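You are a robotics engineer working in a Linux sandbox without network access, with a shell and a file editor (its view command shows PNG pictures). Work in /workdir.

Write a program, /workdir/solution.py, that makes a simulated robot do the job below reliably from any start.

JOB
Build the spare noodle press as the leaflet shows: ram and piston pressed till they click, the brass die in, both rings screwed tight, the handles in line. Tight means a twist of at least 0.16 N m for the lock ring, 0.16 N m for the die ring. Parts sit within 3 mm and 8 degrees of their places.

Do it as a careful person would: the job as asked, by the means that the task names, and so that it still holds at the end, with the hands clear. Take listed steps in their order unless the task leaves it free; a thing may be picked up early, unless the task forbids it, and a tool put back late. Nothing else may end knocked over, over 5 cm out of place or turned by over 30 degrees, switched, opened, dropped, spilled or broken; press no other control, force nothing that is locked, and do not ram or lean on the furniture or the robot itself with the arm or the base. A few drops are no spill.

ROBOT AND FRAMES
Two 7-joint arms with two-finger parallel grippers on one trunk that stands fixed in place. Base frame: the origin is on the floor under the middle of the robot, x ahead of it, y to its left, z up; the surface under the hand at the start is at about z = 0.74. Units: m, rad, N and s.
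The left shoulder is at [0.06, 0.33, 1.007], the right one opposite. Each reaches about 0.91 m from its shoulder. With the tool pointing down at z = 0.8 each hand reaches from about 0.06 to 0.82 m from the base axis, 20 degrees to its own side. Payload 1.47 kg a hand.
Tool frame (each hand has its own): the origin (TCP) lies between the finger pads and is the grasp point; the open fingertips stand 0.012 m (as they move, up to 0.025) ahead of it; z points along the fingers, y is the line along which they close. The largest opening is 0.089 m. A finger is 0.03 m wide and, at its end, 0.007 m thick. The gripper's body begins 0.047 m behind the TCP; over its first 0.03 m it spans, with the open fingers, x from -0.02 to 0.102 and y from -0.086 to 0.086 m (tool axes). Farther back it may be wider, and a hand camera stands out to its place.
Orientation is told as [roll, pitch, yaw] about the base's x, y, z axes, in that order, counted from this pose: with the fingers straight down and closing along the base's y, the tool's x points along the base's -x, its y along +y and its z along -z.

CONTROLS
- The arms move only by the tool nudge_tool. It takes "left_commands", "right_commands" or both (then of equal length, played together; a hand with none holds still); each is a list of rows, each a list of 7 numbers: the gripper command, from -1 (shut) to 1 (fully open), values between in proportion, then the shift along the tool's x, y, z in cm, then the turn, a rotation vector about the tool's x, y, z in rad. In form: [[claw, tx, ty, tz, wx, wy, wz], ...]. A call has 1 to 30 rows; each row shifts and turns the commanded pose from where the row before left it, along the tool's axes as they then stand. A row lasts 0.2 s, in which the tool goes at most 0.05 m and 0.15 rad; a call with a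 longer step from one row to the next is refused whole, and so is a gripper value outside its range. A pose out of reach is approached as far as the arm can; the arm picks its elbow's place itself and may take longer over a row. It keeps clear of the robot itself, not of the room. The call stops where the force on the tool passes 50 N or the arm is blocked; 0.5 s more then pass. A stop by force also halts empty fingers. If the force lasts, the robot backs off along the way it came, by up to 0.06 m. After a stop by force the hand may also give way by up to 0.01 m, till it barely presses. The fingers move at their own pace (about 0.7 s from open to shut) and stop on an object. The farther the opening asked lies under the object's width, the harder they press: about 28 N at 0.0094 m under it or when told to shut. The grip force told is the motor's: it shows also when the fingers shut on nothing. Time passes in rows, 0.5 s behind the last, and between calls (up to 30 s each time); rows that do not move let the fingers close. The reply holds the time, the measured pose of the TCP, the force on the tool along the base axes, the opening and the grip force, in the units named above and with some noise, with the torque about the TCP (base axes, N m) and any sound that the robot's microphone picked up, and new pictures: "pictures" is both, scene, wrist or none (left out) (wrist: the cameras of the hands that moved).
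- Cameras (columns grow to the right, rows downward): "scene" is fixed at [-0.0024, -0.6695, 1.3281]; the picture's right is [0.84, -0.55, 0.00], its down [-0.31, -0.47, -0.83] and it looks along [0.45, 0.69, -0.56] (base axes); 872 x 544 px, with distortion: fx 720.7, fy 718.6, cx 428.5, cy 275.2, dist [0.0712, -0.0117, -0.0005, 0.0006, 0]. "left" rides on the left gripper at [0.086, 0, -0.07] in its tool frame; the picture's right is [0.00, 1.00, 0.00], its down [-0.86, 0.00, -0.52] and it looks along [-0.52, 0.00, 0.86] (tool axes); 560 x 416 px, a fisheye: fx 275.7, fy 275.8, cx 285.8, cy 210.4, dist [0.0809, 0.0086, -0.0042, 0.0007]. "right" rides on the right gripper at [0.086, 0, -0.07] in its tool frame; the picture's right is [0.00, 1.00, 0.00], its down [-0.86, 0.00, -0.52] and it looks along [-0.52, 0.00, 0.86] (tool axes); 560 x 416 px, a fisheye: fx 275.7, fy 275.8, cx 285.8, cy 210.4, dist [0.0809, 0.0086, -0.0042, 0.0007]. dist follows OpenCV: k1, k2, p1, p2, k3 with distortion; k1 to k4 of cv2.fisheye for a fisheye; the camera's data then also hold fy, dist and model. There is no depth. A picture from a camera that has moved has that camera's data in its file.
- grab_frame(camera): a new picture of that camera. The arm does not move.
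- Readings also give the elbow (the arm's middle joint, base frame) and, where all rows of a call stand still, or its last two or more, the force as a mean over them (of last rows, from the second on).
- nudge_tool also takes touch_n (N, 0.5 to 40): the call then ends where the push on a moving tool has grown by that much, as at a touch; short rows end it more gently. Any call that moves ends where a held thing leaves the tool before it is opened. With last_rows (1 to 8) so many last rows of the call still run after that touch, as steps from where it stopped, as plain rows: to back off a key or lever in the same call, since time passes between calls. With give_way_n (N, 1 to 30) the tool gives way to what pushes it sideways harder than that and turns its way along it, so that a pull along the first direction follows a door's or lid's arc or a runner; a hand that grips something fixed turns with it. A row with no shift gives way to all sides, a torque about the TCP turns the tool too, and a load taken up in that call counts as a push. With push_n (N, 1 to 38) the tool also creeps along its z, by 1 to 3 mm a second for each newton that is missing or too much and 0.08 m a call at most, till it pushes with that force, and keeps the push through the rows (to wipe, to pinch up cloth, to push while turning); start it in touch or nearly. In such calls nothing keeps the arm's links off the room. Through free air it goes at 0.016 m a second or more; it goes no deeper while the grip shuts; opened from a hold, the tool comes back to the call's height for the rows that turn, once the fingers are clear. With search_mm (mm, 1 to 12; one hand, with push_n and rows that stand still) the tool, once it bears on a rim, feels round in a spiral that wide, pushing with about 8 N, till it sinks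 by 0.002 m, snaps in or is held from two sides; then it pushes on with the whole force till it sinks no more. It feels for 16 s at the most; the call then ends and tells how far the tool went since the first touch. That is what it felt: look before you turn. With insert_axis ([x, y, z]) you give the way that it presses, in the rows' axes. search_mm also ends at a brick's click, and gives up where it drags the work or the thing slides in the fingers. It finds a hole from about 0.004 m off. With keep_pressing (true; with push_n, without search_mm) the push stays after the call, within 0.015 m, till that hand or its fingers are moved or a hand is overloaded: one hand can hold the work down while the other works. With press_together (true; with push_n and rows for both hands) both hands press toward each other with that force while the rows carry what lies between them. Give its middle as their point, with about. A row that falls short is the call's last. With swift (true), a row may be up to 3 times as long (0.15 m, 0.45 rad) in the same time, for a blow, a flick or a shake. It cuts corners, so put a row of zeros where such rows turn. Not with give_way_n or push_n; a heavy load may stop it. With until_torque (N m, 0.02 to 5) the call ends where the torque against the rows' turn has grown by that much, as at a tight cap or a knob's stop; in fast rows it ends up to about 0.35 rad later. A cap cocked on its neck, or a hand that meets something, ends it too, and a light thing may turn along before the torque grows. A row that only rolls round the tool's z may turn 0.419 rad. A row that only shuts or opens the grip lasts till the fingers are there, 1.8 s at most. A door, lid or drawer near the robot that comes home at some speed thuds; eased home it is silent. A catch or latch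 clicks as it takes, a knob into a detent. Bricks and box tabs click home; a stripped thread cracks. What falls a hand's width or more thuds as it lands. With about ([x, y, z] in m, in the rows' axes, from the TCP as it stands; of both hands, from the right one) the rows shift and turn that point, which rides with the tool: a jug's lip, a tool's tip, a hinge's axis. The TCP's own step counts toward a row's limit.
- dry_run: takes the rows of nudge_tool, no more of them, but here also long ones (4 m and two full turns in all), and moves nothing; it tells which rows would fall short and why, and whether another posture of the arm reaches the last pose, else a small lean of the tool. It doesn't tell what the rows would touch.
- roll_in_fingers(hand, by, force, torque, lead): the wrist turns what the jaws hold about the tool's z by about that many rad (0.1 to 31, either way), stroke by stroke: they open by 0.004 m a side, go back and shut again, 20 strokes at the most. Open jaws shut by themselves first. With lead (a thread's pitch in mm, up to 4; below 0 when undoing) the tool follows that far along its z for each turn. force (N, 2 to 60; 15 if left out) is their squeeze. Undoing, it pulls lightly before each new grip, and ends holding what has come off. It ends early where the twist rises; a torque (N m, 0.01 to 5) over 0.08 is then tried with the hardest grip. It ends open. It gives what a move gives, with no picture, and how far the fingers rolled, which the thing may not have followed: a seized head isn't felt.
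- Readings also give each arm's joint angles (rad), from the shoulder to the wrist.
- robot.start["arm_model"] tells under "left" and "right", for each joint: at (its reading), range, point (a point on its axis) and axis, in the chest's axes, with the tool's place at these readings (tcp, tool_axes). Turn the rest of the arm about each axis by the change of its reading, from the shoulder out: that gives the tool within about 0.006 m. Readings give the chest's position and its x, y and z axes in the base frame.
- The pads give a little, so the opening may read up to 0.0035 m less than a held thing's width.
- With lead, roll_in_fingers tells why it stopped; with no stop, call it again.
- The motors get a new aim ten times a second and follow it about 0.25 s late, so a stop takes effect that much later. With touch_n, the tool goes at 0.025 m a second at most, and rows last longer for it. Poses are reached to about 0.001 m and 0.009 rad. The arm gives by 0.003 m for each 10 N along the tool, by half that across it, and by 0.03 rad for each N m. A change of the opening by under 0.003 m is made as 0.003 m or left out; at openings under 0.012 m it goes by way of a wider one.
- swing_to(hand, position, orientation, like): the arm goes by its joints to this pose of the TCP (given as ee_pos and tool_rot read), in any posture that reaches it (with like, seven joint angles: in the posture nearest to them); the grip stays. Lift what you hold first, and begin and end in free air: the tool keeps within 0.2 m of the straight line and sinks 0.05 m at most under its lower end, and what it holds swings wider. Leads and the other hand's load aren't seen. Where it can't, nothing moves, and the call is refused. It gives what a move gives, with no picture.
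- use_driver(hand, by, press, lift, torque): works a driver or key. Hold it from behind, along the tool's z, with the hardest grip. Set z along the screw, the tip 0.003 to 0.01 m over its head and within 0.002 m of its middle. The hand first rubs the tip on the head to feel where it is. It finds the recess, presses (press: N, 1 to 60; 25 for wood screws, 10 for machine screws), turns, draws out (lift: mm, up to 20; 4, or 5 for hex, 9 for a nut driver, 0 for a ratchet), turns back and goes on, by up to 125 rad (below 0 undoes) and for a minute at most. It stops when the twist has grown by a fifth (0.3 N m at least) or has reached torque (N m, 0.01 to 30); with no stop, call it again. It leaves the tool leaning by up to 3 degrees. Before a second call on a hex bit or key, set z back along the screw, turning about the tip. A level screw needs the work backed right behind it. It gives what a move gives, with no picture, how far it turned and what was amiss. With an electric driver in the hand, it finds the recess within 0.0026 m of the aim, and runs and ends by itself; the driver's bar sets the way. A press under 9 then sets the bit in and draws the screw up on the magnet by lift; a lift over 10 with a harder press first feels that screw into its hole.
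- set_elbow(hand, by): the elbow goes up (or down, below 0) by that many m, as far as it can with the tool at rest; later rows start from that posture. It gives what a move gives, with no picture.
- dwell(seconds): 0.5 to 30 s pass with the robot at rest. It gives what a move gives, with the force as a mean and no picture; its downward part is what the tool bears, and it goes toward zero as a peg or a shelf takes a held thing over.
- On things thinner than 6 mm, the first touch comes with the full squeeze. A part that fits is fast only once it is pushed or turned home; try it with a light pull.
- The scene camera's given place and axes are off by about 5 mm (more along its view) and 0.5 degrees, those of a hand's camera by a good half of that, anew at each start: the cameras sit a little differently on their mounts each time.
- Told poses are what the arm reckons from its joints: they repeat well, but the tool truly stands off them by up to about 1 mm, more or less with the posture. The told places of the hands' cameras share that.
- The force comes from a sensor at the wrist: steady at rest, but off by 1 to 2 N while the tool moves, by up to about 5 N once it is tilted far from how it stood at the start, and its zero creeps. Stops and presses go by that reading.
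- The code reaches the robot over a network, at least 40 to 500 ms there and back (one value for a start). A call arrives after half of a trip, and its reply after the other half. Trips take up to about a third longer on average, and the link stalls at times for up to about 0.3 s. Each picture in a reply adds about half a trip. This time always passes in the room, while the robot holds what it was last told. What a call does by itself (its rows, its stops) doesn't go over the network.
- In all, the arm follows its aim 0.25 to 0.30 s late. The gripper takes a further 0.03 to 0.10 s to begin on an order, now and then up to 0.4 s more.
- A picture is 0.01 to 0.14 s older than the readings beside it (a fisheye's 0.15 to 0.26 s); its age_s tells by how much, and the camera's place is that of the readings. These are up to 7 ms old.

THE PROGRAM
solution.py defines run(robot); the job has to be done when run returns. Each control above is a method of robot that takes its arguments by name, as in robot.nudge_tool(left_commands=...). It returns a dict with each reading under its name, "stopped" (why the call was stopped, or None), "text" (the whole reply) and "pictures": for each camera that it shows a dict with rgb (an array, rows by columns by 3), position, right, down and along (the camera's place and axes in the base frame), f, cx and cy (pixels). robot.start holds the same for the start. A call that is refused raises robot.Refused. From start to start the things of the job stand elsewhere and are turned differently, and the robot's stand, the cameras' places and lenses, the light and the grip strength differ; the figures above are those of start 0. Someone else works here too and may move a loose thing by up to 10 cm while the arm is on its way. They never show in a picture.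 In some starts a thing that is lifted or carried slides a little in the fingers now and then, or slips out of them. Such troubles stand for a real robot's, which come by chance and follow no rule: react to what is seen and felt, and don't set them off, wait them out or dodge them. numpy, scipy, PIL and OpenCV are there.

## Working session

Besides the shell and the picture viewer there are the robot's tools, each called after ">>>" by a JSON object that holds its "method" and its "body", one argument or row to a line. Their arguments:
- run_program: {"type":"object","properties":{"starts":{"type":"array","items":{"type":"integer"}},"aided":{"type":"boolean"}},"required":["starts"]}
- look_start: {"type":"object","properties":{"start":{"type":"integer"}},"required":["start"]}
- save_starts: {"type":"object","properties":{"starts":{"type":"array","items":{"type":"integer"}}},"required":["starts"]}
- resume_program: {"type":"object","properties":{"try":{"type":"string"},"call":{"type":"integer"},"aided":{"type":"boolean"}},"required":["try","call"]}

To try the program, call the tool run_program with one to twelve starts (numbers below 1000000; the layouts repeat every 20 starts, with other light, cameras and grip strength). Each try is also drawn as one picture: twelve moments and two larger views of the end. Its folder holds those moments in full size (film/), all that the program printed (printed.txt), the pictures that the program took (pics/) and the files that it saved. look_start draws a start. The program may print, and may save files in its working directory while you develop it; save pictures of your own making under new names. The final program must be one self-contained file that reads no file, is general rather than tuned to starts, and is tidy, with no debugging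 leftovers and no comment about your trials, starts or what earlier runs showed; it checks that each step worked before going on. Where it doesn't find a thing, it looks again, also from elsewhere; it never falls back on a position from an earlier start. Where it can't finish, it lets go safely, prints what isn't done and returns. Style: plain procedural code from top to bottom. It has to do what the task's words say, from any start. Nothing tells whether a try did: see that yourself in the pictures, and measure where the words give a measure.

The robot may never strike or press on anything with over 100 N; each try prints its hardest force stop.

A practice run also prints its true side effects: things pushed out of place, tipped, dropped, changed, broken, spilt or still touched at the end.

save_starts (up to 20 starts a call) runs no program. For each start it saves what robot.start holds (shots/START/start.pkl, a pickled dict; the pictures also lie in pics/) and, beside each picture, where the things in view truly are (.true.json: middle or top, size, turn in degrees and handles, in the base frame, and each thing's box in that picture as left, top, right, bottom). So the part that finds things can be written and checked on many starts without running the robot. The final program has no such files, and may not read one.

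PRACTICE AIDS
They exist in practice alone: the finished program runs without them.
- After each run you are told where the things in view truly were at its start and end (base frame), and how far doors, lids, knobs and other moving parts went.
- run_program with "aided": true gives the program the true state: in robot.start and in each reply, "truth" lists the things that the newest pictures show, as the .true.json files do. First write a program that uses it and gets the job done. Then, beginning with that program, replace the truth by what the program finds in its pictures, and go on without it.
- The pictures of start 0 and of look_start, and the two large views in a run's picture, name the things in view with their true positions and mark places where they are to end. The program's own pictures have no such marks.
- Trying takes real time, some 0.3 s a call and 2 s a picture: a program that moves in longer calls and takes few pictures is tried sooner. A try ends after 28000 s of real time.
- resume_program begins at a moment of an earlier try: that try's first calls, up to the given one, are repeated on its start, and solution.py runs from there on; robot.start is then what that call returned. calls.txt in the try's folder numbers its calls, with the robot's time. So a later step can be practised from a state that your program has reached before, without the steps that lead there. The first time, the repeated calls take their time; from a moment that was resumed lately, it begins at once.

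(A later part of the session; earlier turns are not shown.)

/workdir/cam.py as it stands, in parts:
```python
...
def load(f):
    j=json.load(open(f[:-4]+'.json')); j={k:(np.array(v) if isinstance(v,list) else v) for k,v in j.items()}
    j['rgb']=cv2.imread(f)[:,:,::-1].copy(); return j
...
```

```bash
cd /workdir; sed 's/ q \[.*\] / /' runs/005*/printed.txt | cut -c1-900
```

```text
['stopped', 'text', 'time', 'left_ee_pos', 'left_tool_rot', 'left_contact_force', 'left_torque', 'left_finger_gap', 'left_grasp_force', 'left_joint angles', 'left_elbow', 'right_ee_pos', 'right_tool_rot', 'right_contact_force', 'right_torque', 'right_finger_gap', 'right_grasp_force', 'right_joint angles', 'right_elbow', 'chest position', 'chest axes', 'pictures', 'arm_model']
a t 2.8 right [0.4698, -0.3302, 0.7998] [0.002, 0.002, 0.002] F [0.0, 0.1, 0.0] T [-0.03, -0.01, 0.01] gap 0.0889 0.1 None
zero t 3.6 right [0.4699, -0.33, 0.7998] [0.0, 0.0, 0.0] F [0.0, 0.1, 0.0] T [-0.01, -0.01, 0.0] gap 0.0889 0.1 None
zero t 4.5 right [0.47, -0.33, 0.7998] [0.0, 0.0, 0.0] F [0.2, 0.1, 0.0] T [-0.01, 0.02, 0.0] gap 0.0889 0.0 None
zero t 5.3 right [0.47, -0.33, 0.7998] [0.0, 0.0, 0.0] F [0.1, 0.2, -0.1] T [-0.02, 0.01, 0.0] gap 0.0889 0.0 None
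x-0.3mm t 6.1 right [0.47, -0.33, 0.7998] [0.0, 0.0, 0.0] F [0.1, 0.2, 0.0] T [-0.02, 0.01, 0.0] gap 0.0889 0.0 None
x-0.3mm t 6.9 right [0.47, -0.33, 0.7998] [0.0, 0.0, 0.0] F [0.1, 0.1, 0.0] T [-0.01, 0.01, 0.0] gap 0.0889 0.1 None
x-0.3mm t 7.7 right [0.47, -0.33, 0.7998] [0.0, 0.0, 0.0] F [0.1, 0.1, -0.1] T [-0.01, 0.02, 0.0] gap 0.0889 0.1 None
x-0.3mm t 8.5 right [0.4692, -0.3294, 0.7996] [0.0, 0.0, 0.0] F [0.1, 0.1, -0.1] T [-0.01, 0.0, 0.0] gap 0.0889 0.0 None
y+0.3mm t 9.4 right [0.4692, -0.3294, 0.7996] [0.0, 0.0, 0.0] F [0.2, 0.1, -0.1] T [-0.01, 0.01, -0.01] gap 0.0889 0.1 None
y+0.3mm t 10.2 right [0.4692, -0.3294, 0.7996] [0.0, 0.0, 0.0] F [0.0, 0.1, -0.1] T [-0.01, -0.01, -0.01] gap 0.0889 0.1 None
y+0.3mm t 11.0 right [0.4692, -0.3294, 0.7996] [0.0, 0.0, 0.0] F [0.2, 0.0, 0.0] T [0.0, 0.01, -0.01] gap 0.0889 0.0 None
y+0.3mm t 11.8 right [0.4692, -0.3294, 0.7996] [0.0, 0.0, 0.0] F [0.1, 0.2, 0.0] T [-0.02, 0.0, -0.01] gap 0.0889 0.1 None
wy.003 t 12.7 right [0.4692, -0.3294, 0.7996] [0.0, 0.0, 0.0] F [0.1, 0.1, -0.1] T [-0.01, 0.01, 0.0] gap 0.0889 0.0 None
wy.003 t 13.5 right [0.4692, -0.3294, 0.7996] [0.0, 0.0, 0.0] F [0.1, 0.1, 0.0] T [-0.01, 0.0, 0.0] gap 0.0889 0.0 None
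wy.003 t 14.3 right [0.469, -0.3289, 0.7996] [0.005, 0.007, 0.0] F [-0.1, 0.0, 0.0] T [0.01, -0.03, 0.0] gap 0.0889 0.1 None
corr t 15.1 right [0.47, -0.3299, 0.8007] [-0.007, 0.004, -0.002] F [-0.1, 0.1, -0.1] T [-0.02, -0.04, 0.0] gap 0.0889 0.0 None
corr t 15.9 right [0.4702, -0.3299, 0.7997] [0.0, 0.0, -0.002] F [0.1, -0.1, -0.1] T [0.02, 0.01, 0.0] gap 0.0889 0.0 None
corr t 16.8 right [0.4701, -0.3298, 0.7996] [0.0, 0.0, 0.0] F [0.2, 0.0, -0.1] T [0.0, 0.02, 0.0] gap 0.0889 0.0 None
g1.0 t 18.6 right [0.4693, -0.33, 0.7752] [0.0, 0.0, 0.0] F [0.2, 0.0, 0.0] T [-0.01, 0.01, 0.0] gap 0.0889 0.1 None
touch t 22.0 right [0.47, -0.3298, 0.7523] [0.0, 0.0, -0.002] F [0.1, 0.0, 0.2] T [-0.03, 0.0, 0.0] gap 0.0889 0.2 stopped in row 14 (right hand): the force on the tool changed by as much as was asked; the commanded pose now lies on the row's line, as far along as the tool got
hold t 23.2 right [0.47, -0.3297, 0.7523] [0.0, 0.0, 0.0] F [0.2, 0.1, 0.4] T [-0.02, -0.01, 0.01] gap 0.0889 0.1 None
+2mm t 24.3 right [0.47, -0.3297, 0.7523] [0.0, 0.0, 0.0] F [-1.8, -0.5, 5.6] T [-0.02, 0.04, 0.0] gap 0.0889 0.1 None
hold t 25.5 right [0.47, -0.3297, 0.7523] [0.0, 0.0, 0.0] F [-1.9, -0.6, 5.5] T [-0.02, 0.03, 0.01] gap 0.0889 0.4 None
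hold t 26.7 right [0.47, -0.3297, 0.7523] [0.0, 0.0, 0.0] F [-1.8, -0.5, 5.5] T [-0.02, 0.03, 0.0] gap 0.0889 0.2 None
up t 27.5 right [0.4699, -0.3304, 0.7732] [0.0, -0.002, -0.002] F [0.1, -0.1, 0.1] T [0.01, 0.01, -0.01] gap 0.0889 0.0 None
g0.1 t 29.9 right [0.47, -0.3302, 0.7747] [0.0, -0.002, 0.009] F [0.0, -0.1, -0.1] T [0.0, -0.01, 0.0] gap 0.0488 0.1 None
touch t 32.2 right [0.4696, -0.3302, 0.7632] [0.0, 0.0, 0.009] F [0.0, 0.1, 0.3] T [-0.02, -0.02, 0.01] gap 0.0488 0.1 stopped in row 8 (right hand): the force on the tool changed by as much as was asked; the commanded pose now lies on the row's line, as far along as the tool got
hold t 33.4 right [0.4696, -0.3303, 0.7632] [0.0, -0.002, 0.009] F [-0.2, 0.1, 0.1] T [-0.02, -0.04, 0.01] gap 0.0488 0.0 None
+2mm t 34.4 right [0.4697, -0.3302, 0.7631] [0.0, 0.0, 0.009] F [-2.2, -0.4, 5.5] T [-0.03, 0.03, 0.0] gap 0.0491 0.4 None
hold t 35.7 right [0.4697, -0.3302, 0.7631] [0.0, 0.0, 0.009] F [-2.0, -0.4, 5.4] T [-0.03, 0.03, 0.0] gap 0.0491 0.5 None
hold t 36.9 right [0.4697, -0.3302, 0.7631] [0.0, 0.0, 0.009] F [-2.1, -0.5, 5.3] T [-0.02, 0.02, 0.01] gap 0.0491 0.2 None
up t 37.7 right [0.4701, -0.3296, 0.7734] [-0.002, -0.002, 0.0] F [0.0, 0.2, -0.2] T [-0.04, -0.02, 0.0] gap 0.0488 0.0 None
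g-0.2 t 39.5 right [0.4703, -0.3307, 0.7746] [-0.002, -0.002, 0.0] F [0.0, 0.4, -0.2] T [-0.06, -0.02, 0.0] gap 0.0359 0.1 None
touch t 41.6 right [0.4697, -0.33, 0.7645] [0.0, 0.0, 0.0] F [-0.1, 0.0, 0.5] T [-0.02, -0.01, 0.0] gap 0.0359 0.1 stopped in row 7 (right hand): the force on the tool changed by as much as was asked; the commanded pose now lies on the row's line, as far along as the tool got
hold t 42.8 right [0.4697, -0.33, 0.7645] [-0.002, -0.002, 0.0] F [-0.2, 0.4, 0.0] T [-0.05, -0.02, 0.0] gap 0.0359 0.1 None
+2mm t 43.8 right [0.4698, -0.33, 0.7645] [0.0, 0.0, 0.0] F [-2.2, -0.3, 5.5] T [-0.03, 0.04, 0.02] gap 0.0359 0.1 None
hold t 45.1 right [0.4698, -0.33, 0.7645] [0.0, 0.0, 0.0] F [-2.0, -0.5, 5.3] T [0.0, 0.05, 0.02] gap 0.0359 0.5 None
hold t 46.3 right [0.4698, -0.33, 0.7645] [0.0, 0.0, 0.0] F [-2.1, -0.3, 5.2] T [-0.03, 0.04, 0.02] gap 0.0359 0.3 None
up t 47.1 right [0.4699, -0.3305, 0.7728] [0.003, 0.003, -0.002] F [0.4, -0.3, 0.0] T [0.0, 0.01, 0.0] gap 0.0359 0.0 None
g-0.4 t 49.2 right [0.4703, -0.33, 0.775] [0.0, -0.002, 0.0] F [0.0, 0.3, -0.4] T [-0.06, -0.01, 0.0] gap 0.0269 0.0 None
touch t 51.3 right [0.4706, -0.3296, 0.7654] [0.0, -0.002, 0.0] F [-0.2, 0.1, 0.1] T [-0.03, -0.02, 0.01] gap 0.0269 0.0 stopped in row 7 (right hand): the force on the tool changed by as much as was asked; the commanded pose now lies on the row's line, as far along as the tool got
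hold t 52.5 right [0.4706, -0.3296, 0.7654] [0.0, -0.002, 0.0] F [-0.1, 0.1, 0.2] T [-0.02, -0.02, 0.01] gap 0.0269 0.1 None
+2mm t 53.5 right [0.4706, -0.3295, 0.7653] [0.0, 0.0, 0.0] F [-2.0, -0.4, 5.3] T [-0.05, 0.04, 0.02] gap 0.0269 0.0 None
hold t 54.8 right [0.4706, -0.3295, 0.7653] [0.0, 0.0, 0.0] F [-2.0, -0.6, 5.3] T [-0.03, 0.05, 0.02] gap 0.0269 0.0 None
hold t 56.0 right [0.4706, -0.3295, 0.7653] [0.0, 0.0, 0.0] F [-2.0, -0.6, 5.4] T [-0.01, 0.03, 0.0] gap 0.0269 0.1 None
up t 56.8 right [0.4696, -0.3305, 0.7725] [0.0, -0.002, -0.002] F [-0.2, 0.0, -0.1] T [0.0, -0.04, 0.0] gap 0.0269 0.1 None
g-1.0 t 59.2 right [0.4702, -0.3293, 0.7748] [0.0, -0.002, -0.002] F [-0.2, 0.0, 0.0] T [-0.01, -0.04, 0.0] gap 0.0 22.5 None
touch t 61.3 right [0.4701, -0.3291, 0.7644] [0.0, -0.002, 0.0] F [-0.2, -0.1, 0.5] T [-0.03, -0.05, 0.0] gap 0.0 22.7 stopped in row 7 (right hand): the force on the tool changed by as much as was asked; the commanded pose now lies on the row's line, as far along as the tool got
hold t 62.5 right [0.4701, -0.3291, 0.7644] [0.0, -0.002, 0.0] F [-0.1, 0.1, 0.4] T [-0.03, -0.04, 0.0] gap 0.0 22.9 None
+2mm t 63.6 right [0.4701, -0.329, 0.7643] [-0.002, -0.002, 0.0] F [-1.8, -0.5, 5.4] T [-0.05, 0.06, 0.01] gap 0.0 22.6 None
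hold t 64.8 right [0.4701, -0.329, 0.7643] [-0.002, -0.002, 0.0] F [-2.0, -0.5, 5.5] T [-0.05, 0.03, 0.01] gap 0.0 23.1 None
hold t 66.0 right [0.4701, -0.329, 0.7643] [-0.002, -0.002, 0.0] F [-2.0, -0.5, 5.6] T [-0.06, 0.02, 0.01] gap 0.0 22.8 None
up t 66.8 right [0.4696, -0.3309, 0.7731] [0.004, 0.003, -0.002] F [-0.3, 0.3, 0.1] T [-0.07, -0.02, 0.0] gap 0.0 22.7 None
time: 61.3
left_ee_pos: [0.4832, 0.227, 0.9996]
left_tool_rot: [0.0, -0.002, 0.0]
left_contact_force: [-0.1, 0.2, -0.2]
left_torque: [-0.02, -0.01, 0.0]
left_finger_gap: 0.0889
left_grasp_force: 0.0
left_joint angles: [1.63, -0.466, -1.201, 2.072, -0.452, 1.279, -2.534]
left_elbow: [0.1161, 0.441, 1.277]
right_ee_pos: [0.4701, -0.3291, 0.7644]
right_tool_rot: [0.0, -0.002, 0.0]
right_contact_force: [-0.2, -0.1, 0.5]
right_torque: [-0.03, -0.05, 0.0]
right_finger_gap: 0.0
right_grasp_force: 22.7
right_joint angles: [1.829, -0.742, -1.866, 2.386, -1.061, 0.834, -2.398]
right_elbow: [0.1621, -0.5191, 1.2126]
right joints allow a turn about the tool's z of: [6.109, -0.698]
chest position: [0.0001, 0.0, 1.0069]
chest axes: [[1.0, 0.0, 0.0], [0.0, 1.0, 0.0], [0.0, 0.0, 1.0]]
stopped in row 7 (right hand): the force on the tool changed by as much as was asked; the commanded pose now lies on the row's line, as far along as the tool got
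dict_keys(['stopped', 'text', 'time', 'left_ee_pos', 'left_tool_rot', 'left_contact_force', 'left_torque', 'left_finger_gap', 'left_grasp_force', 'left_joint angles', 'left_elbow', 'right_ee_pos', 'right_tool_rot', 'right_contact_force', 'right_torque', 'right_finger_gap', 'right_grasp_force', 'right_joint angles', 'right_elbow', "right joints allow a turn about the tool's z of", 'chest position', 'chest axes', 'stopped in row 7 (right hand)', 'pictures'])
{'stopped': None, 'text': 'right hand would fall short: row 1 (row 1: joint 1, 7 at its end (1 is at the shoulder); short by 0.087 m and 0.0 rad; no clear posture reaches the last pose from here)', 'right hand would fall short': 'row 1 (row 1: joint 1, 7 at its end (1 is at the shoulder); short by 0.087 m and 0.0 rad; no clear posture reaches the last pose from here)', 'pictures': {}}
{'stopped': None, 'text': 'every row is in reach', 'every row is in reach': '', 'pictures': {}}
{'stopped': None, 'text': 'right hand would fall short: row 1 (row 1: joint 7 at its end (1 is at the shoulder); short by 0.058 m and 1.152 rad; another posture of the arm reaches the last pose)', 'right hand would fall short': 'row 1 (row 1: joint 7 at its end (1 is at the shoulder); short by 0.058 m and 1.152 rad; another posture of the arm reaches the last pose)', 'pictures': {}}
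```

```bash
cd /workdir; cat > kin.py <<'E'
import numpy as np, pickle
from scipy.spatial.transform import Rotation as Rot
from scipy.optimize import least_squares
M=pickle.load(open('/workdir/shots/0/start.pkl','rb'))['arm_model']
R0=np.diag([-1.,1.,-1.])
def rot(rpy): return Rot.from_euler('xyz',rpy).as_matrix()@R0
def fk(h,q,pts=False):
    m=M[h]; R=np.eye(3); t=np.zeros(3); P=[]
    for i in range(7):
        a=np.array(m['axis'][i]); p=np.array(m['point'][i]); Q=Rot.from_rotvec(a/np.linalg.norm(a)*(q[i]-m['at'][i])).as_matrix()
        P.append(R@p+t+[0,0,1.007])
        t=t+R@(p-Q@p); R=R@Q
    o=(R@np.array(m['tcp'])+t+[0,0,1.007], R@np.array(m['tool_axes']).T)
    return o+(P,) if pts else o
def ik(h,p,R,q0,w=0.02):
    rg=np.array(M[h]['range']); q0=np.clip(q0,rg[:,0]+1e-3,rg[:,1]-1e-3)
    def f(q):
        a,B=fk(h,q); return np.r_[(a-p)*10,Rot.from_matrix(B@R.T).as_rotvec()*2,w*(q-q0)]
    s=least_squares(f,q0,bounds=(rg[:,0],rg[:,1])); return s.x,np.linalg.norm(s.fun[:6])
E
python3 - <<'E'
from kin import *
np.set_printoptions(precision=2,suppress=True)
print(fk('left',[1.873, 0.15, -1.374, 2.066, -0.176, 0.621, -2.482]))
for h in('left','right'): print(fk(h,np.zeros(7)))
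for az in (-120,-90,-70,-50):
  for case in (1,2):
    a=np.radians(az); z=np.array([np.cos(a),np.sin(a),0]); x=np.array([0,0,-1 if case==1 else 1.]); R=np.c_[x,np.cross(z,x),z]
    for q7 in(-2,0,2):
        q,e=ik('left',np.array([0.45,0.0,0.95]),R,np.array([0.3,0,0,2,0,1.0,q7]))
        if e<0.02: print(az,case,q,np.array(fk('left',q,1)[2])[[3,4]].ravel())
E
```

```text
(array([0.57, 0.07, 1.  ]), array([[-0.88, -0.01,  0.48],
       [-0.  ,  1.  ,  0.  ],
       [-0.48,  0.  , -0.88]]))
(array([-0.04,  0.33,  1.89]), array([[-1., -0.,  0.],
       [ 0., -1.,  0.],
       [ 0.,  0.,  1.]]))
(array([-0.04, -0.33,  1.89]), array([[-1.,  0., -0.],
       [-0., -1., -0.],
       [-0., -0.,  1.]]))
-120 1 [ 0.13  1.12  0.19  1.28 -1.91 -1.66 -2.38] [0.34 0.28 1.09 0.62 0.19 0.9 ]
-120 1 [-0.04  0.59  0.27  1.88  1.22  1.67  0.69] [0.27 0.32 1.22 0.53 0.24 1.01]
-120 1 [-0.16  0.62  0.42  1.89  1.17  1.6   0.72] [0.27 0.34 1.22 0.53 0.24 1.01]
-120 2 [-0.1   0.6   0.35  1.88  1.19  1.63 -2.44] [0.27 0.33 1.22 0.53 0.24 1.01]
-120 2 [-0.28  0.65  0.56  1.89  1.11  1.54 -2.4 ] [0.27 0.36 1.21 0.53 0.24 1.01]
-90 1 [-0.07  0.8   0.29  2.06 -1.5  -1.33 -2.86] [0.31 0.33 1.17 0.47 0.25 0.88]
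-90 1 [0.1  0.27 0.13 2.36 1.76 1.43 0.5 ] [0.19 0.31 1.28 0.41 0.25 1.02]
-90 1 [0.14 0.26 0.1  2.36 1.76 1.44 0.5 ] [0.18 0.31 1.28 0.41 0.25 1.02]
-90 2 [ 0.12  0.26  0.11  2.36  1.76  1.43 -2.64] [0.19 0.31 1.28 0.41 0.25 1.02]
-90 2 [ 0.16  0.26  0.07  2.36  1.76  1.44 -2.64] [0.18 0.31 1.28 0.41 0.25 1.02]
-90 2 [-0.05  0.8   0.27  2.06 -1.49 -1.35  0.28] [0.31 0.33 1.18 0.47 0.25 0.88]
-70 1 [ 0.35  0.65 -0.05  2.4  -0.91 -1.54 -3.05] [0.27 0.26 1.21 0.37 0.23 0.87]
-70 1 [0.28 0.09 0.09 2.59 2.23 1.27 0.35] [0.13 0.3  1.29 0.34 0.22 1.02]
-70 1 [0.33 0.09 0.04 2.59 2.23 1.27 0.36] [0.13 0.3  1.29 0.34 0.22 1.02]
-70 2 [ 0.31  0.09  0.06  2.59  2.23  1.27 -2.79] [0.13 0.3  1.29 0.34 0.22 1.02]
-70 2 [-0.1   0.69  0.4   2.44 -1.   -1.33 -0.09] [0.28 0.33 1.2  0.36 0.23 0.87]
-70 2 [ 0.26  0.65  0.04  2.41 -0.93 -1.5   0.05] [0.27 0.27 1.21 0.37 0.23 0.87]
-50 1 [ 0.72  0.61 -0.18  2.58 -0.3  -1.64 -3.05] [0.22 0.2  1.22 0.3  0.19 0.87]
-50 1 [ 0.45 -0.01  0.14  2.7   2.82  1.14  0.14] [0.1  0.3  1.3  0.28 0.18 1.03]
-50 1 [ 0.44 -0.01  0.15  2.7   2.82  1.14  0.14] [0.1  0.3  1.3  0.28 0.18 1.03]
-50 2 [ 0.44 -0.01  0.14  2.7   2.82  1.14 -3.  ] [0.1  0.3  1.3  0.28 0.18 1.03]
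-50 2 [ 0.32  0.61  0.24  2.6  -0.35 -1.57 -0.15] [0.25 0.25 1.22 0.28 0.18 0.87]
-50 2 [ 0.78  0.62 -0.24  2.58 -0.29 -1.65  0.12] [0.22 0.19 1.22 0.3  0.2  0.87]
```

```bash
cd /workdir; cat > lib1.py <<'E'
import numpy as np, cv2, pickle
from scipy.spatial.transform import Rotation as Rot
np.set_printoptions(precision=4,suppress=True,linewidth=200)
R0=np.diag([-1.,1.,-1.])
S={}; CMD={}; G={}
SG={'left':1,'right':-1}
def rot(rpy): return Rot.from_euler('xyz',rpy).as_matrix()@R0
def down(yaw): return rot([0,0,yaw])
def rpy(R): return Rot.from_matrix(R@R0).as_euler('xyz')
def pose(h): return np.array(S['r'][h+'_ee_pos']), rot(S['r'][h+'_tool_rot'])
def yaw_of(h): return rpy(CMD[h][1])[2]
def wrap(a): return (a+np.pi)%(2*np.pi)-np.pi
def init(robot):
    S['robot']=robot; S['r']=robot.start
    for h in SG: CMD[h]=pose(h); G[h]=-1 if S['r'][h+'_grasp_force']>3 else S['r'][h+'_finger_gap']/0.0445-1
def extra(r):
    return ' | '.join(l for l in r['text'].split('\n') if not l.startswith(('time','left_','right_','chest','left joints','right joints','stopped in row')))
def show(h,tag='',q=False):
    r=S['r']; print(tag,'t',r['time'],h[0],r[h+'_ee_pos'],r[h+'_tool_rot'],'F',r[h+'_contact_force'],'T',r[h+'_torque'],'gap',r[h+'_finger_gap'],r[h+'_grasp_force'],r[h+'_joint angles'] if q else '',(r['stopped'] or '')[:90],extra(r))
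def play(h,poses,g=None,**kw):
    if g is not None: G[h]=float(np.clip(g,-1,1))
    for k in range(0,len(poses),30):
        p,R=CMD[h]; rows=[]
        for p1,R1 in poses[k:k+30]:
            rows.append([G[h]]+[float(v) for v in (*(100*R.T@(p1-p)),*Rot.from_matrix(R.T@R1).as_rotvec())]); p,R=p1,R1
        k2=dict(kw)
        if k+30<len(poses): k2.pop('pictures',None)
        r=S['r']=S['robot'].nudge_tool(**{h+'_commands':rows},**k2)
        CMD[h]=(p,R)
        if r['stopped'] or 'push_n' in kw or 'give_way_n' in kw:
            CMD[h]=pose(h)
            if r['stopped']: break
    return r
def line(p,R,p1,R1,step=0.04,turn=0.14,w=None):
    if w is None: w=Rot.from_matrix(R1@R.T).as_rotvec()
    n=int(max(1,np.ceil(np.linalg.norm(p1-p)/step-1e-6),np.ceil(np.linalg.norm(w)/turn)))
    return [(p+(p1-p)*i/n,Rot.from_rotvec(w*i/n).as_matrix()@R) for i in range(1,n+1)]
def go(h,p1,R1=None,g=None,step=0.04,still=0,**kw):
    p,R=CMD[h]; P=line(p,R,np.array(p1,float),R if R1 is None else R1,step)
    return play(h,P+[P[-1]]*still,g,**kw)
def by(h,d,**kw): return go(h,CMD[h][0]+np.array(d),**kw)
def azim(h,p): return np.arctan2(p[1]-0.33*SG[h],p[0]-0.06)
def goyaw(h,p1,yaw,g=None,**kw):
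    p,R=CMD[h]; s=SG[h]; p1=np.array(p1,float)
    q7=S['r'][h+'_joint angles'][6]
    d=wrap(yaw-yaw_of(h)); da=azim(h,p1)-azim(h,p)
    d=min((d-2*np.pi,d,d+2*np.pi),key=lambda d:abs(q7+s*(d-da)))
    P=line(p,R,p1,None,w=np.array([0,0,d])); P[-1]=(p1,down(yaw))
    return play(h,P+[P[-1]],g,**kw)
def grip(h,g,**kw): return play(h,[CMD[h]],g,**kw)
def gap(w): return w/0.0445-1
def swing(h,p,R,like=None):
    kw={} if like is None else {'like':list(like)}
    S['r']=S['robot'].swing_to(hand=h,position=[float(v) for v in p],orientation=[float(v) for v in rpy(R)],**kw); CMD[h]=(np.array(p,float),R)
def probe(h,n,dz=0.001,fmax=25):
    for i in range(n):
        by(h,[0,0,-dz],still=2); show(h,'  p%.4f'%CMD[h][0][2])
        if S['r'][h+'_contact_force'][2]>fmax: break
def pick(h,xy,z,yaw,w,up=0.93):
    goyaw(h,[xy[0],xy[1],up],yaw,g=gap(w)); show(h,'above',1)
    go(h,[xy[0],xy[1],z+0.03]); go(h,[xy[0],xy[1],z],step=0.01,still=1,pictures='wrist'); show(h,'down')
    grip(h,-1); show(h,'shut')
    go(h,[xy[0],xy[1],z+0.02],step=0.01); go(h,[xy[0],xy[1],up],pictures='wrist',still=1); show(h,'lifted')
E
cat > body.py <<'E'
A=np.array([0.356,-0.057])
def run(robot):
    init(robot)
    u=np.array([np.cos(np.radians(140)),np.sin(np.radians(140))])
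    c=np.array([0.48,0.257])-u*0.022
    pick('left',c,0.768,np.radians(140),0.06)
    goyaw('right',[0.45,-0.1,1.1],np.radians(0),g=1); show('right','r',1)
    z=np.array([0,-1.,0]); x=np.array([0,0,-1.]); R=np.c_[x,np.cross(z,x),z]
    go('left',[0.45,0.15,0.97])
    swing('left',[0.45,0.014,0.95],R,[0.1,0.27,0.13,2.36,1.76,1.43,0.5]); show('left','swung',1)
    goyaw('right',[0.45,0.0,1.08],0,g=gap(0.06),pictures='both'); show('right','r',1)
    go('right',[0.45,0.0,0.95+0.072+0.002],step=0.01,still=1,pictures='both'); show('right','r',1)
    grip('right',-1); show('right','shut'); show('left','')
    grip('left',gap(0.06),pictures='both'); show('right','l open'); show('left','')
    by('left',[0,0.1,0]); show('left','')
    swing('left',[0.45,0.3,1.0],down(1.57),[0,0,0,2,0,1.2,-1.5]); show('left','swung',1)
    h='right'
    goyaw(h,[*A,0.90],0,pictures='both'); show(h,'over',1)
    go(h,[*A,0.865],step=0.01,still=1,pictures='wrist'); show(h,'over')
    by(h,[0,0,-0.03],step=0.002,touch_n=3); show(h,'touch')
    probe(h,16)
    grip(h,gap(0.05)); by(h,[0,0,0.06],pictures='both')
E
cat lib1.py body.py > solution.py
```

```text
(no output)
```

>>> {"method": "run_program", "body": {
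  "starts": [0],
  "aided": true
}}

```text
start 0: the program ran to its end; ended at 56 s after 36 calls; force stops 0; side effects: none; picture: runs/006_start0/film.png
truly, at the start (base frame, m): pale wooden handle middle [0.356, -0.057, 0.749], turned 173.0 degrees; pipe barrel middle [0.383, -0.202, 0.792], turned -29.0 degrees; dark wooden handle middle [0.255, 0.147, 0.749], turned 98.0 degrees; ribbed sleeve middle [0.562, -0.142, 0.759], turned -156.0 degrees; brass noodle die middle [0.268, -0.254, 0.747], turned -145.0 degrees; wooden ram middle [0.48, 0.257, 0.754], turned -130.0 degrees; piston head middle [0.569, 0.254, 0.748], turned -175.0 degrees; lock ring middle [0.554, -0.021, 0.748], turned -175.0 degrees; die ring middle [0.447, 0.066, 0.751], turned 157.0 degrees; slotted ribbon die middle [0.34, -0.32, 0.747], turned -60.0 degrees; leaflet middle [0.735, 0.068, 0.873], turned -93.0 degrees
truly, at the end (base frame, m): pale wooden handle middle [0.356, -0.056, 0.749], turned 173.0 degrees; pipe barrel middle [0.383, -0.202, 0.792], turned -29.0 degrees; dark wooden handle middle [0.255, 0.147, 0.749], turned 98.0 degrees; ribbed sleeve middle [0.562, -0.142, 0.759], turned -156.0 degrees; brass noodle die middle [0.268, -0.254, 0.747], turned -145.0 degrees; wooden ram middle [0.356, -0.056, 0.797], turned 88.0 degrees; piston head middle [0.569, 0.254, 0.748], turned -175.0 degrees; lock ring middle [0.554, -0.021, 0.748], turned -175.0 degrees; die ring middle [0.447, 0.066, 0.751], turned 157.0 degrees; slotted ribbon die middle [0.34, -0.32, 0.747], turned -60.0 degrees; leaflet middle [0.735, 0.068, 0.873], turned -93.0 degrees
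241, 0.005, 1.185, -1.503]  
over t 29.6 r [0.3561, -0.0569, 0.8999] [0.002, 0.0, 0.0] F [0.1, 0.1, 0.1] T [-0.02, 0.0, 0.01] gap 0.0285 27.7 [1.267, -0.154, -0.513, 2.393, -0.096, 0.883, -2.321]  
over t 31.3 r [0.3564, -0.057, 0.8651] [0.002, 0.0, 0.0] F [-0.1, 0.0, -0.1] T [0.0, -0.02, 0.0] gap 0.0285 27.7   
touch t 33.0 r [0.3568, -0.057, 0.8579] [0.0, 0.0, 0.0] F [0.0, 0.1, -0.2] T [-0.03, -0.01, 0.0] gap 0.0285 28.1  stopped in row 5 (right hand): the force on the tool changed by as much as was asked; the  
  p0.8569 t 34.2 r [0.3565, -0.0566, 0.8583] [0.0, -0.002, 0.0] F [0.7, -0.1, 0.7] T [-0.09, -0.08, -0.01] gap 0.0285 27.4   
  p0.8559 t 35.5 r [0.3561, -0.0565, 0.8567] [0.002, 0.0, 0.0] F [0.1, 0.3, -0.2] T [-0.05, -0.01, 0.0] gap 0.0285 27.9   
  p0.8549 t 36.7 r [0.3562, -0.0566, 0.8554] [0.002, 0.0, 0.0] F [-0.1, 0.2, -0.1] T [-0.02, -0.02, 0.0] gap 0.0285 28.1   
  p0.8539 t 37.9 r [0.356, -0.0567, 0.8546] [0.002, 0.0, 0.0] F [0.0, 0.0, -0.1] T [-0.01, 0.0, 0.0] gap 0.0285 28.3   
  p0.8529 t 39.1 r [0.356, -0.0568, 0.8533] [0.002, 0.0, 0.0] F [0.1, 0.2, -0.1] T [-0.03, 0.0, 0.01] gap 0.0285 27.8   
  p0.8519 t 40.3 r [0.356, -0.057, 0.8522] [0.002, 0.0, 0.0] F [-0.1, 0.2, 0.0] T [-0.03, -0.03, 0.01] gap 0.0285 27.7   
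  p0.8509 t 41.5 r [0.356, -0.0569, 0.8523] [0.002, 0.0, 0.0] F [0.0, 0.2, -0.2] T [-0.04, -0.02, 0.01] gap 0.0285 27.9   
  p0.8499 t 42.8 r [0.356, -0.0568, 0.8512] [0.002, 0.0, 0.0] F [-0.1, 0.0, -0.1] T [-0.01, -0.02, 0.01] gap 0.0285 28.0   
  p0.8489 t 44.0 r [0.3562, -0.0567, 0.8502] [0.002, 0.0, 0.0] F [0.1, 0.2, -0.1] T [-0.04, -0.02, 0.0] gap 0.0285 27.9   
  p0.8479 t 45.2 r [0.3563, -0.0565, 0.8501] [0.002, 0.0, 0.0] F [0.0, 0.2, 2.4] T [-0.04, -0.01, -0.01] gap 0.0285 27.9   
  p0.8469 t 46.5 r [0.3565, -0.0564, 0.85] [0.0, 0.0, 0.0] F [-0.2, -0.2, 4.9] T [-0.11, 0.05, 0.0] gap 0.0285 27.8   
  p0.8459 t 47.7 r [0.3567, -0.0563, 0.85] [0.002, 0.0, 0.0] F [-0.6, -0.2, 6.9] T [-0.11, 0.03, 0.01] gap 0.0285 27.9   
  p0.8449 t 48.9 r [0.3569, -0.0561, 0.8498] [0.002, 0.0, 0.0] F [-0.8, -0.6, 8.9] T [-0.13, 0.06, 0.01] gap 0.0285 27.7   
  p0.8439 t 50.2 r [0.3573, -0.0559, 0.8497] [0.002, -0.002, 0.0] F [-0.9, -0.9, 10.7] T [-0.15, 0.06, 0.01] gap 0.0285 27.9   
  p0.8429 t 51.4 r [0.3578, -0.0553, 0.8496] [0.004, -0.002, 0.0] F [-1.0, -1.2, 12.5] T [-0.17, 0.07, 0.01] gap 0.0285 27.4   
  p0.8419 t 52.6 r [0.3577, -0.055, 0.8495] [0.004, -0.004, -0.002] F [-0.8, -1.8, 14.5] T [-0.19, 0.03, 0.0] gap 0.0285 27.7
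```

```bash
cd /workdir; cat runs/006*/printed.txt | cut -c1-400 | head -24; tail -1 runs/006*/calls.txt
```

```text
above t 4.4 l [0.4974, 0.2431, 0.9289] [0.005, -0.005, 2.44] F [-0.1, -0.1, -0.1] T [0.01, -0.01, 0.0] gap 0.0601 0.0 [1.239, -0.061, -1.03, 2.189, -0.059, 0.991, -0.459]  
down t 7.3 l [0.4966, 0.2434, 0.767] [-0.002, -0.002, 2.44] F [-0.1, 0.0, -0.1] T [0.0, -0.01, 0.0] gap 0.0601 0.0   
shut t 8.6 l [0.4965, 0.2434, 0.767] [-0.002, -0.002, 2.44] F [-0.3, -0.1, 0.0] T [0.0, -0.04, 0.0] gap 0.0285 28.1   
lifted t 11.4 l [0.4971, 0.2439, 0.9293] [-0.002, -0.002, 2.44] F [-0.3, 0.2, -0.7] T [-0.04, -0.04, 0.0] gap 0.0281 28.4   
r t 12.8 r [0.4506, -0.0994, 1.1003] [0.0, 0.0, 0.0] F [-0.2, 0.0, -0.1] T [-0.01, -0.04, 0.0] gap 0.0889 0.0 [1.157, -0.098, -0.586, 1.749, -0.054, 1.475, -2.564]  
solution.py:73: UserWarning: Gimbal lock detected. Setting third angle to zero since it is not possible to uniquely determine all angles.
  swing('left',[0.45,0.014,0.95],R,[0.1,0.27,0.13,2.36,1.76,1.43,0.5]); show('left','swung',1)
swung t 17.1 l [0.4497, 0.0141, 0.9504] [0.864, -1.571, -2.438] F [-1.3, 2.2, 0.4] T [0.17, 0.02, 0.23] gap 0.0281 27.6 [0.094, 0.257, 0.103, 2.372, 1.723, 1.454, 0.501]  
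r t 18.5 r [0.4503, 0.0003, 1.0797] [-0.002, 0.0, 0.0] F [-0.1, 0.0, -0.1] T [0.0, -0.03, 0.0] gap 0.0601 0.0 [1.175, 0.131, -0.515, 1.578, 0.065, 1.45, -2.485]  
r t 20.6 r [0.4501, 0.0001, 1.0241] [0.0, 0.0, 0.0] F [0.1, 0.1, 0.1] T [-0.01, -0.01, 0.0] gap 0.0601 0.0 [1.166, 0.126, -0.496, 1.742, 0.061, 1.29, -2.484]  
shut t 22.2 r [0.4501, 0.0006, 1.0246] [0.002, 0.0, 0.0] F [0.1, 0.6, 0.3] T [-0.12, -0.03, -0.05] gap 0.0285 28.0   
 t 22.2 l [0.4497, 0.014, 0.9505] [0.785, -1.567, -2.359] F [-1.7, 1.6, 0.3] T [0.3, 0.04, 0.34] gap 0.0281 28.0   
l open t 23.4 r [0.45, 0.0005, 1.0239] [0.002, 0.0, 0.0] F [0.1, 0.2, 0.1] T [-0.04, -0.02, 0.0] gap 0.0285 28.0   
 t 23.4 l [0.4497, 0.0138, 0.9506] [1.323, -1.571, -2.894] F [-1.3, 2.1, 1.0] T [0.2, 0.02, 0.23] gap 0.0597 0.0   
 t 24.7 l [0.4497, 0.114, 0.95] [1.202, -1.571, -2.772] F [-1.3, 2.3, 0.9] T [0.18, 0.02, 0.24] gap 0.0597 0.1   
swung t 27.7 l [0.4497, 0.3, 1.0] [-0.001, -0.001, 1.568] F [-0.2, -0.1, -0.1] T [0.01, -0.03, 0.0] gap 0.0597 0.2 [0.051, -0.286, 0.024, 2.241, 0.005, 1.185, -1.503]  
over t 29.6 r [0.3561, -0.0569, 0.8999] [0.002, 0.0, 0.0] F [0.1, 0.1, 0.1] T [-0.02, 0.0, 0.01] gap 0.0285 27.7 [1.267, -0.154, -0.513, 2.393, -0.096, 0.883, -2.321]  
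over t 31.3 r [0.3564, -0.057, 0.8651] [0.002, 0.0, 0.0] F [-0.1, 0.0, -0.1] T [0.0, -0.02, 0.0] gap 0.0285 27.7   
touch t 33.0 r [0.3568, -0.057, 0.8579] [0.0, 0.0, 0.0] F [0.0, 0.1, -0.2] T [-0.03, -0.01, 0.0] gap 0.0285 28.1  stopped in row 5 (right hand): the force on the tool changed by as much as was asked; the  
  p0.8569 t 34.2 r [0.3565, -0.0566, 0.8583] [0.0, -0.002, 0.0] F [0.7, -0.1, 0.7] T [-0.09, -0.08, -0.01] gap 0.0285 27.4   
  p0.8559 t 35.5 r [0.3561, -0.0565, 0.8567] [0.002, 0.0, 0.0] F [0.1, 0.3, -0.2] T [-0.05, -0.01, 0.0] gap 0.0285 27.9   
  p0.8549 t 36.7 r [0.3562, -0.0566, 0.8554] [0.002, 0.0, 0.0] F [-0.1, 0.2, -0.1] T [-0.02, -0.02, 0.0] gap 0.0285 28.1   
  p0.8539 t 37.9 r [0.356, -0.0567, 0.8546] [0.002, 0.0, 0.0] F [0.0, 0.0, -0.1] T [-0.01, 0.0, 0.0] gap 0.0285 28.3   
  p0.8529 t 39.1 r [0.356, -0.0568, 0.8533] [0.002, 0.0, 0.0] F [0.1, 0.2, -0.1] T [-0.03, 0.0, 0.01] gap 0.0285 27.8   
36 55.7 s nudge_tool
```

View /workdir/runs/006_start0/film.png

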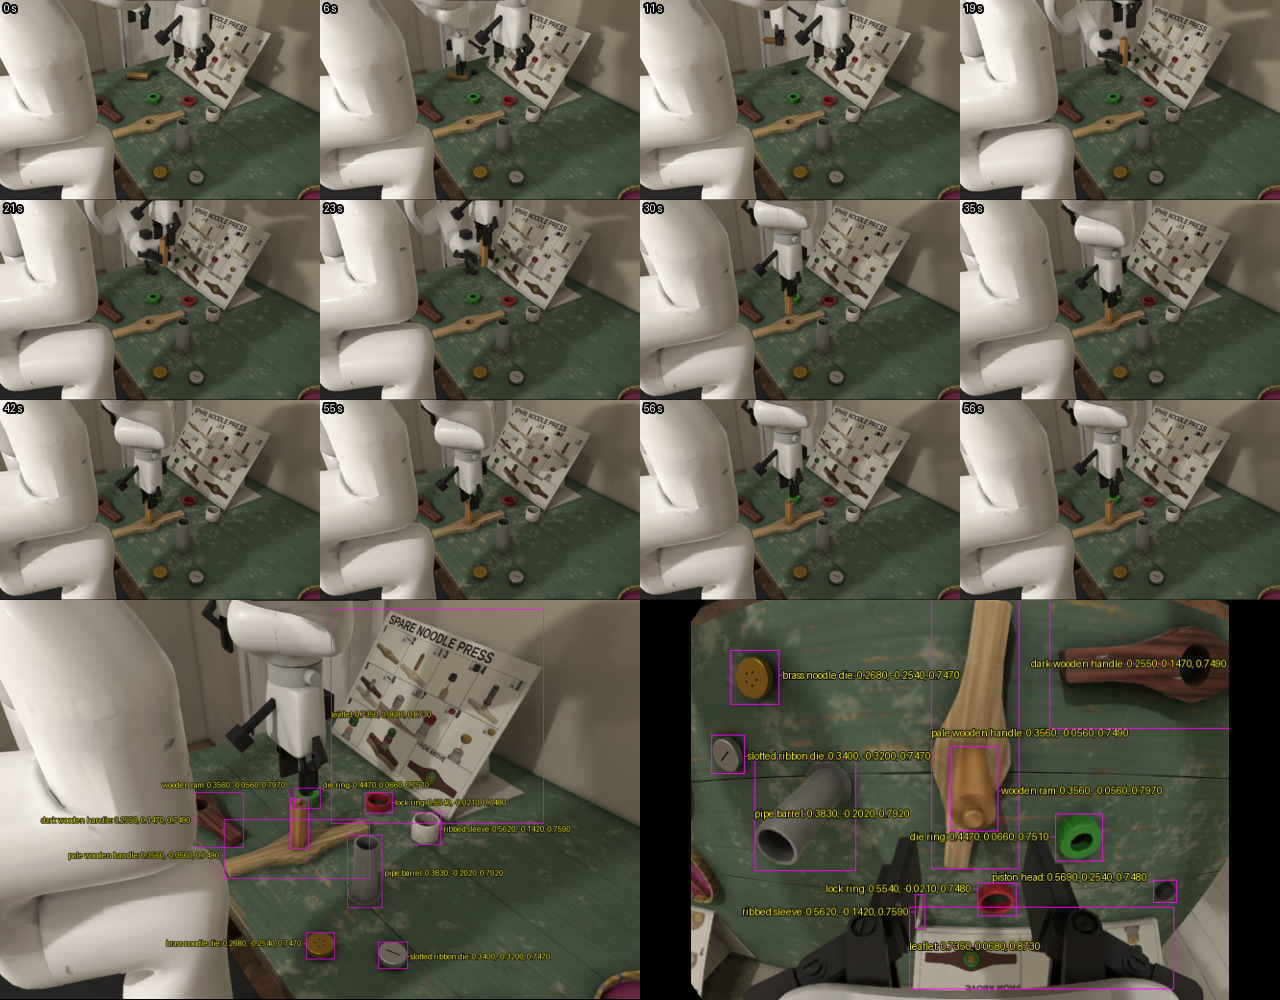

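```bash
cd /workdir; cat > body.py <<'E'
A=np.array([0.356,-0.056])
def truth(tag=''):
    r=S['robot'].grab_frame(camera='scene')
    print(tag,[(t['name'],t['centre'],t['yaw'],t['tilt'],t['foot_top_z']) for t in r['truth'] if np.hypot(*(np.array(t['centre'][:2])-A))<0.03])
def run(robot):
    init(robot)
    h='right'
    for i in range(8):
        by(h,[0,0,-0.002],still=2); show(h,'  p%.4f'%CMD[h][0][2])
        if S['r'][h+'_contact_force'][2]>32: break
    grip(h,gap(0.05)); by(h,[0,0,0.12]); truth()
    goyaw(h,[0.4,-0.35,1.0],0)
    h='left'
    pick(h,[0.569,0.254],0.768,0.8,0.055)
    goyaw(h,[*A,0.91],0.0,pictures='both'); show(h,'over',1)
    go(h,[*A,0.88],step=0.01,still=1,pictures='wrist'); show(h,'over')
    by(h,[0,0,-0.03],step=0.002,touch_n=3); show(h,'touch')
    for i in range(16):
        by(h,[0,0,-0.002],still=2); show(h,'  p%.4f'%CMD[h][0][2])
        if S['r'][h+'_contact_force'][2]>28: break
    grip(h,gap(0.05)); by(h,[0,0,0.06],pictures='both'); truth()
E
cat lib1.py body.py > solution.py
```

```text
(no output)
```

>>> {"method": "resume_program", "body": {
  "try": "006_start0",
  "call": 34,
  "aided": true
}}

```text
start 0: the program ran to its end; ended at 103 s after 38 calls; force stops 0; side effects: none; picture: runs/007_start0/film.png
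truly, at the start (base frame, m): pale wooden handle middle [0.356, -0.057, 0.749], turned 173.0 degrees; pipe barrel middle [0.383, -0.202, 0.792], turned -29.0 degrees; dark wooden handle middle [0.255, 0.147, 0.749], turned 98.0 degrees; ribbed sleeve middle [0.562, -0.142, 0.759], turned -156.0 degrees; brass noodle die middle [0.268, -0.254, 0.747], turned -145.0 degrees; wooden ram middle [0.48, 0.257, 0.754], turned -130.0 degrees; piston head middle [0.569, 0.254, 0.748], turned -175.0 degrees; lock ring middle [0.554, -0.021, 0.748], turned -175.0 degrees; die ring middle [0.447, 0.066, 0.751], turned 157.0 degrees; slotted ribbon die middle [0.34, -0.32, 0.747], turned -60.0 degrees; leaflet middle [0.735, 0.068, 0.873], turned -93.0 degrees
truly, at the end (base frame, m): pale wooden handle middle [0.357, -0.057, 0.749], turned 173.0 degrees; pipe barrel middle [0.383, -0.202, 0.792], turned -29.0 degrees; dark wooden handle middle [0.255, 0.147, 0.749], turned 98.0 degrees; ribbed sleeve middle [0.562, -0.142, 0.759], turned -156.0 degrees; brass noodle die middle [0.268, -0.254, 0.747], turned -145.0 degrees; wooden ram middle [0.357, -0.057, 0.796], turned 87.0 degrees; piston head middle [0.357, -0.057, 0.846], turned 137.0 degrees; lock ring middle [0.554, -0.021, 0.748], turned -175.0 degrees; die ring middle [0.447, 0.066, 0.751], turned 157.0 degrees; slotted ribbon die middle [0.34, -0.32, 0.747], turned -60.0 degrees; pink mesh rack middle [0.335, -0.515, 0.75], turned -90.0 degrees; pink mesh rack middle [0.535, -0.585, 0.75], turned -70.0 degrees; leaflet middle [0.735, 0.068, 0.873], turned -93.0 degrees; bamboo spacer middle [0.28, -0.7, 0.757], turned -90.0 degrees
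 
over t 79.9 l [0.3564, -0.0561, 0.9098] [-0.003, 0.005, -0.002] F [0.0, -0.1, 0.3] T [0.02, 0.0, 0.0] gap 0.0296 27.9 [0.464, 0.129, 0.464, 2.072, -0.063, 0.955, -2.18]  
over t 81.4 l [0.3564, -0.0562, 0.8798] [-0.003, 0.005, 0.0] F [-0.2, 0.2, 0.0] T [-0.03, -0.03, 0.0] gap 0.0296 28.3   
touch t 83.3 l [0.3559, -0.0559, 0.8733] [-0.003, 0.005, 0.0] F [-0.6, 0.8, 1.0] T [-0.06, -0.06, 0.0] gap 0.0296 27.6  stopped in row 6 (left hand): the force on the tool changed by as much as was asked; the c 
  p0.8713 t 84.5 l [0.356, -0.056, 0.8728] [-0.003, 0.003, 0.0] F [-1.1, 1.4, 3.6] T [0.0, -0.03, 0.01] gap 0.0296 28.5   
  p0.8693 t 85.7 l [0.3559, -0.0561, 0.8723] [-0.003, 0.003, 0.0] F [-2.0, 2.5, 6.3] T [0.05, -0.01, 0.0] gap 0.0296 27.6   
  p0.8673 t 86.9 l [0.356, -0.0564, 0.8718] [-0.003, 0.003, 0.0] F [-2.9, 3.6, 9.1] T [0.07, 0.02, 0.01] gap 0.0296 27.8   
  p0.8653 t 88.2 l [0.3563, -0.0561, 0.8705] [-0.003, 0.003, -0.002] F [-3.4, 3.3, 9.9] T [0.06, 0.08, 0.0] gap 0.0296 28.1   
  p0.8633 t 89.4 l [0.3563, -0.0564, 0.87] [-0.005, 0.002, -0.002] F [-3.7, 4.0, 12.9] T [0.1, 0.02, 0.0] gap 0.0296 27.7   
  p0.8613 t 90.7 l [0.3564, -0.0568, 0.8695] [-0.005, 0.0, 0.0] F [-3.5, 5.1, 14.8] T [0.13, 0.03, 0.01] gap 0.0296 27.9   
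  p0.8593 t 91.9 l [0.3564, -0.0564, 0.8657] [-0.005, 0.0, -0.002] F [-3.2, 3.1, 11.8] T [0.04, -0.03, 0.02] gap 0.0296 27.7   heard: snap
  p0.8573 t 93.1 l [0.3564, -0.0566, 0.8657] [-0.004, -0.002, -0.002] F [-3.4, 4.9, 15.3] T [0.07, -0.02, 0.01] gap 0.0296 28.2   
  p0.8553 t 94.4 l [0.3565, -0.0567, 0.8656] [-0.005, -0.002, -0.002] F [-5.2, 5.2, 18.5] T [0.13, 0.0, 0.03] gap 0.0296 28.2   
  p0.8533 t 95.6 l [0.3566, -0.057, 0.8648] [-0.005, -0.002, 0.0] F [-5.7, 6.7, 21.5] T [0.15, 0.07, 0.06] gap 0.0293 28.2   
  p0.8513 t 96.8 l [0.3571, -0.0575, 0.8638] [-0.004, -0.004, 0.0] F [-5.9, 7.8, 22.9] T [0.17, -0.02, 0.04] gap 0.0293 28.6   
  p0.8493 t 98.0 l [0.3573, -0.0574, 0.8634] [-0.004, -0.005, 0.002] F [-6.1, 7.9, 25.8] T [0.15, 0.05, 0.06] gap 0.0293 28.2   
  p0.8473 t 99.3 l [0.3579, -0.0573, 0.8616] [-0.004, -0.005, 0.002] F [-4.9, 8.5, 26.7] T [0.21, 0.07, 0.04] gap 0.0293 27.5   
  p0.8453 t 100.5 l [0.3581, -0.0574, 0.8615] [-0.004, -0.005, 0.0] F [-7.3, 8.9, 29.6] T [0.26, 0.06, 0.04] gap 0.0293 29.0   
 [('pale wooden handle', [0.357, -0.057, 0.749], 173.0, 0, [0.74, 0.758]), ('wooden ram', [0.357, -0.057, 0.796], 87.0, 0, [0.746, 0.846]), ('piston head', [0.357, -0.057, 0.846], 137.0, 0, [0.838, 0.854])]
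```

```bash
cd /workdir; cat runs/007*/printed.txt | cut -c1-400 | head -18; tail -1 runs/007*/calls.txt
```

```text
  p0.8476 t 53.8 r [0.3578, -0.0553, 0.8481] [0.005, -0.003, 0.0] F [-3.1, -2.6, 16.9] T [-0.15, 0.05, 0.01] gap 0.0285 27.7   heard: snap
  p0.8456 t 55.0 r [0.3578, -0.0552, 0.8481] [0.005, -0.003, 0.0] F [-3.9, -3.3, 19.8] T [-0.16, 0.08, 0.02] gap 0.0285 27.9   
  p0.8436 t 56.2 r [0.3584, -0.0553, 0.8463] [0.005, -0.003, 0.0] F [-3.3, -3.3, 19.9] T [-0.17, 0.08, 0.03] gap 0.0285 27.8   
  p0.8416 t 57.5 r [0.3584, -0.0551, 0.8451] [0.005, -0.003, -0.002] F [-1.8, -3.2, 20.5] T [-0.2, 0.05, 0.02] gap 0.0285 28.0   
  p0.8396 t 58.7 r [0.3585, -0.0553, 0.8431] [0.007, -0.005, -0.002] F [-1.6, -3.5, 20.9] T [-0.19, 0.04, 0.03] gap 0.0285 28.2   
  p0.8376 t 59.9 r [0.3587, -0.0551, 0.8415] [0.007, -0.005, 0.0] F [-1.8, -3.6, 20.9] T [-0.19, 0.05, 0.03] gap 0.0285 27.8   
  p0.8356 t 61.1 r [0.3588, -0.0552, 0.8389] [0.005, -0.005, 0.0] F [-2.3, -3.5, 21.7] T [-0.21, 0.05, 0.02] gap 0.0285 27.9   
  p0.8336 t 62.4 r [0.359, -0.0552, 0.8367] [0.005, -0.005, 0.0] F [-1.7, -2.9, 21.1] T [-0.23, 0.05, 0.03] gap 0.0285 28.1   
 [('pale wooden handle', [0.356, -0.056, 0.749], 173.0, 0, [0.74, 0.758]), ('wooden ram', [0.356, -0.056, 0.796], 88.0, 0, [0.746, 0.846])]
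above t 70.1 l [0.5695, 0.2538, 0.9297] [0.0, 0.004, 0.796] F [-0.6, 0.4, 0.1] T [-0.06, -0.09, 0.0] gap 0.055 0.0 [0.108, 0.185, 0.042, 1.923, -0.005, 1.035, -2.194]  
down t 73.0 l [0.5686, 0.2541, 0.7677] [0.0, 0.004, 0.798] F [-0.2, 0.3, 0.0] T [-0.04, -0.03, 0.01] gap 0.055 0.1   
shut t 74.2 l [0.5685, 0.2542, 0.7678] [0.0, 0.004, 0.798] F [0.1, 0.0, 0.2] T [0.0, 0.02, 0.0] gap 0.0296 27.6   
lifted t 77.0 l [0.569, 0.2543, 0.9302] [-0.002, 0.004, 0.798] F [0.0, 0.4, -0.2] T [-0.05, 0.0, 0.0] gap 0.0296 28.0   
over t 79.9 l [0.3564, -0.0561, 0.9098] [-0.003, 0.005, -0.002] F [0.0, -0.1, 0.3] T [0.02, 0.0, 0.0] gap 0.0296 27.9 [0.464, 0.129, 0.464, 2.072, -0.063, 0.955, -2.18]  
over t 81.4 l [0.3564, -0.0562, 0.8798] [-0.003, 0.005, 0.0] F [-0.2, 0.2, 0.0] T [-0.03, -0.03, 0.0] gap 0.0296 28.3   
touch t 83.3 l [0.3559, -0.0559, 0.8733] [-0.003, 0.005, 0.0] F [-0.6, 0.8, 1.0] T [-0.06, -0.06, 0.0] gap 0.0296 27.6  stopped in row 6 (left hand): the force on the tool changed by as much as was asked; the c 
  p0.8713 t 84.5 l [0.356, -0.056, 0.8728] [-0.003, 0.003, 0.0] F [-1.1, 1.4, 3.6] T [0.0, -0.03, 0.01] gap 0.0296 28.5   
  p0.8693 t 85.7 l [0.3559, -0.0561, 0.8723] [-0.003, 0.003, 0.0] F [-2.0, 2.5, 6.3] T [0.05, -0.01, 0.0] gap 0.0296 27.6   
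72 103.2 s grab_frame
```

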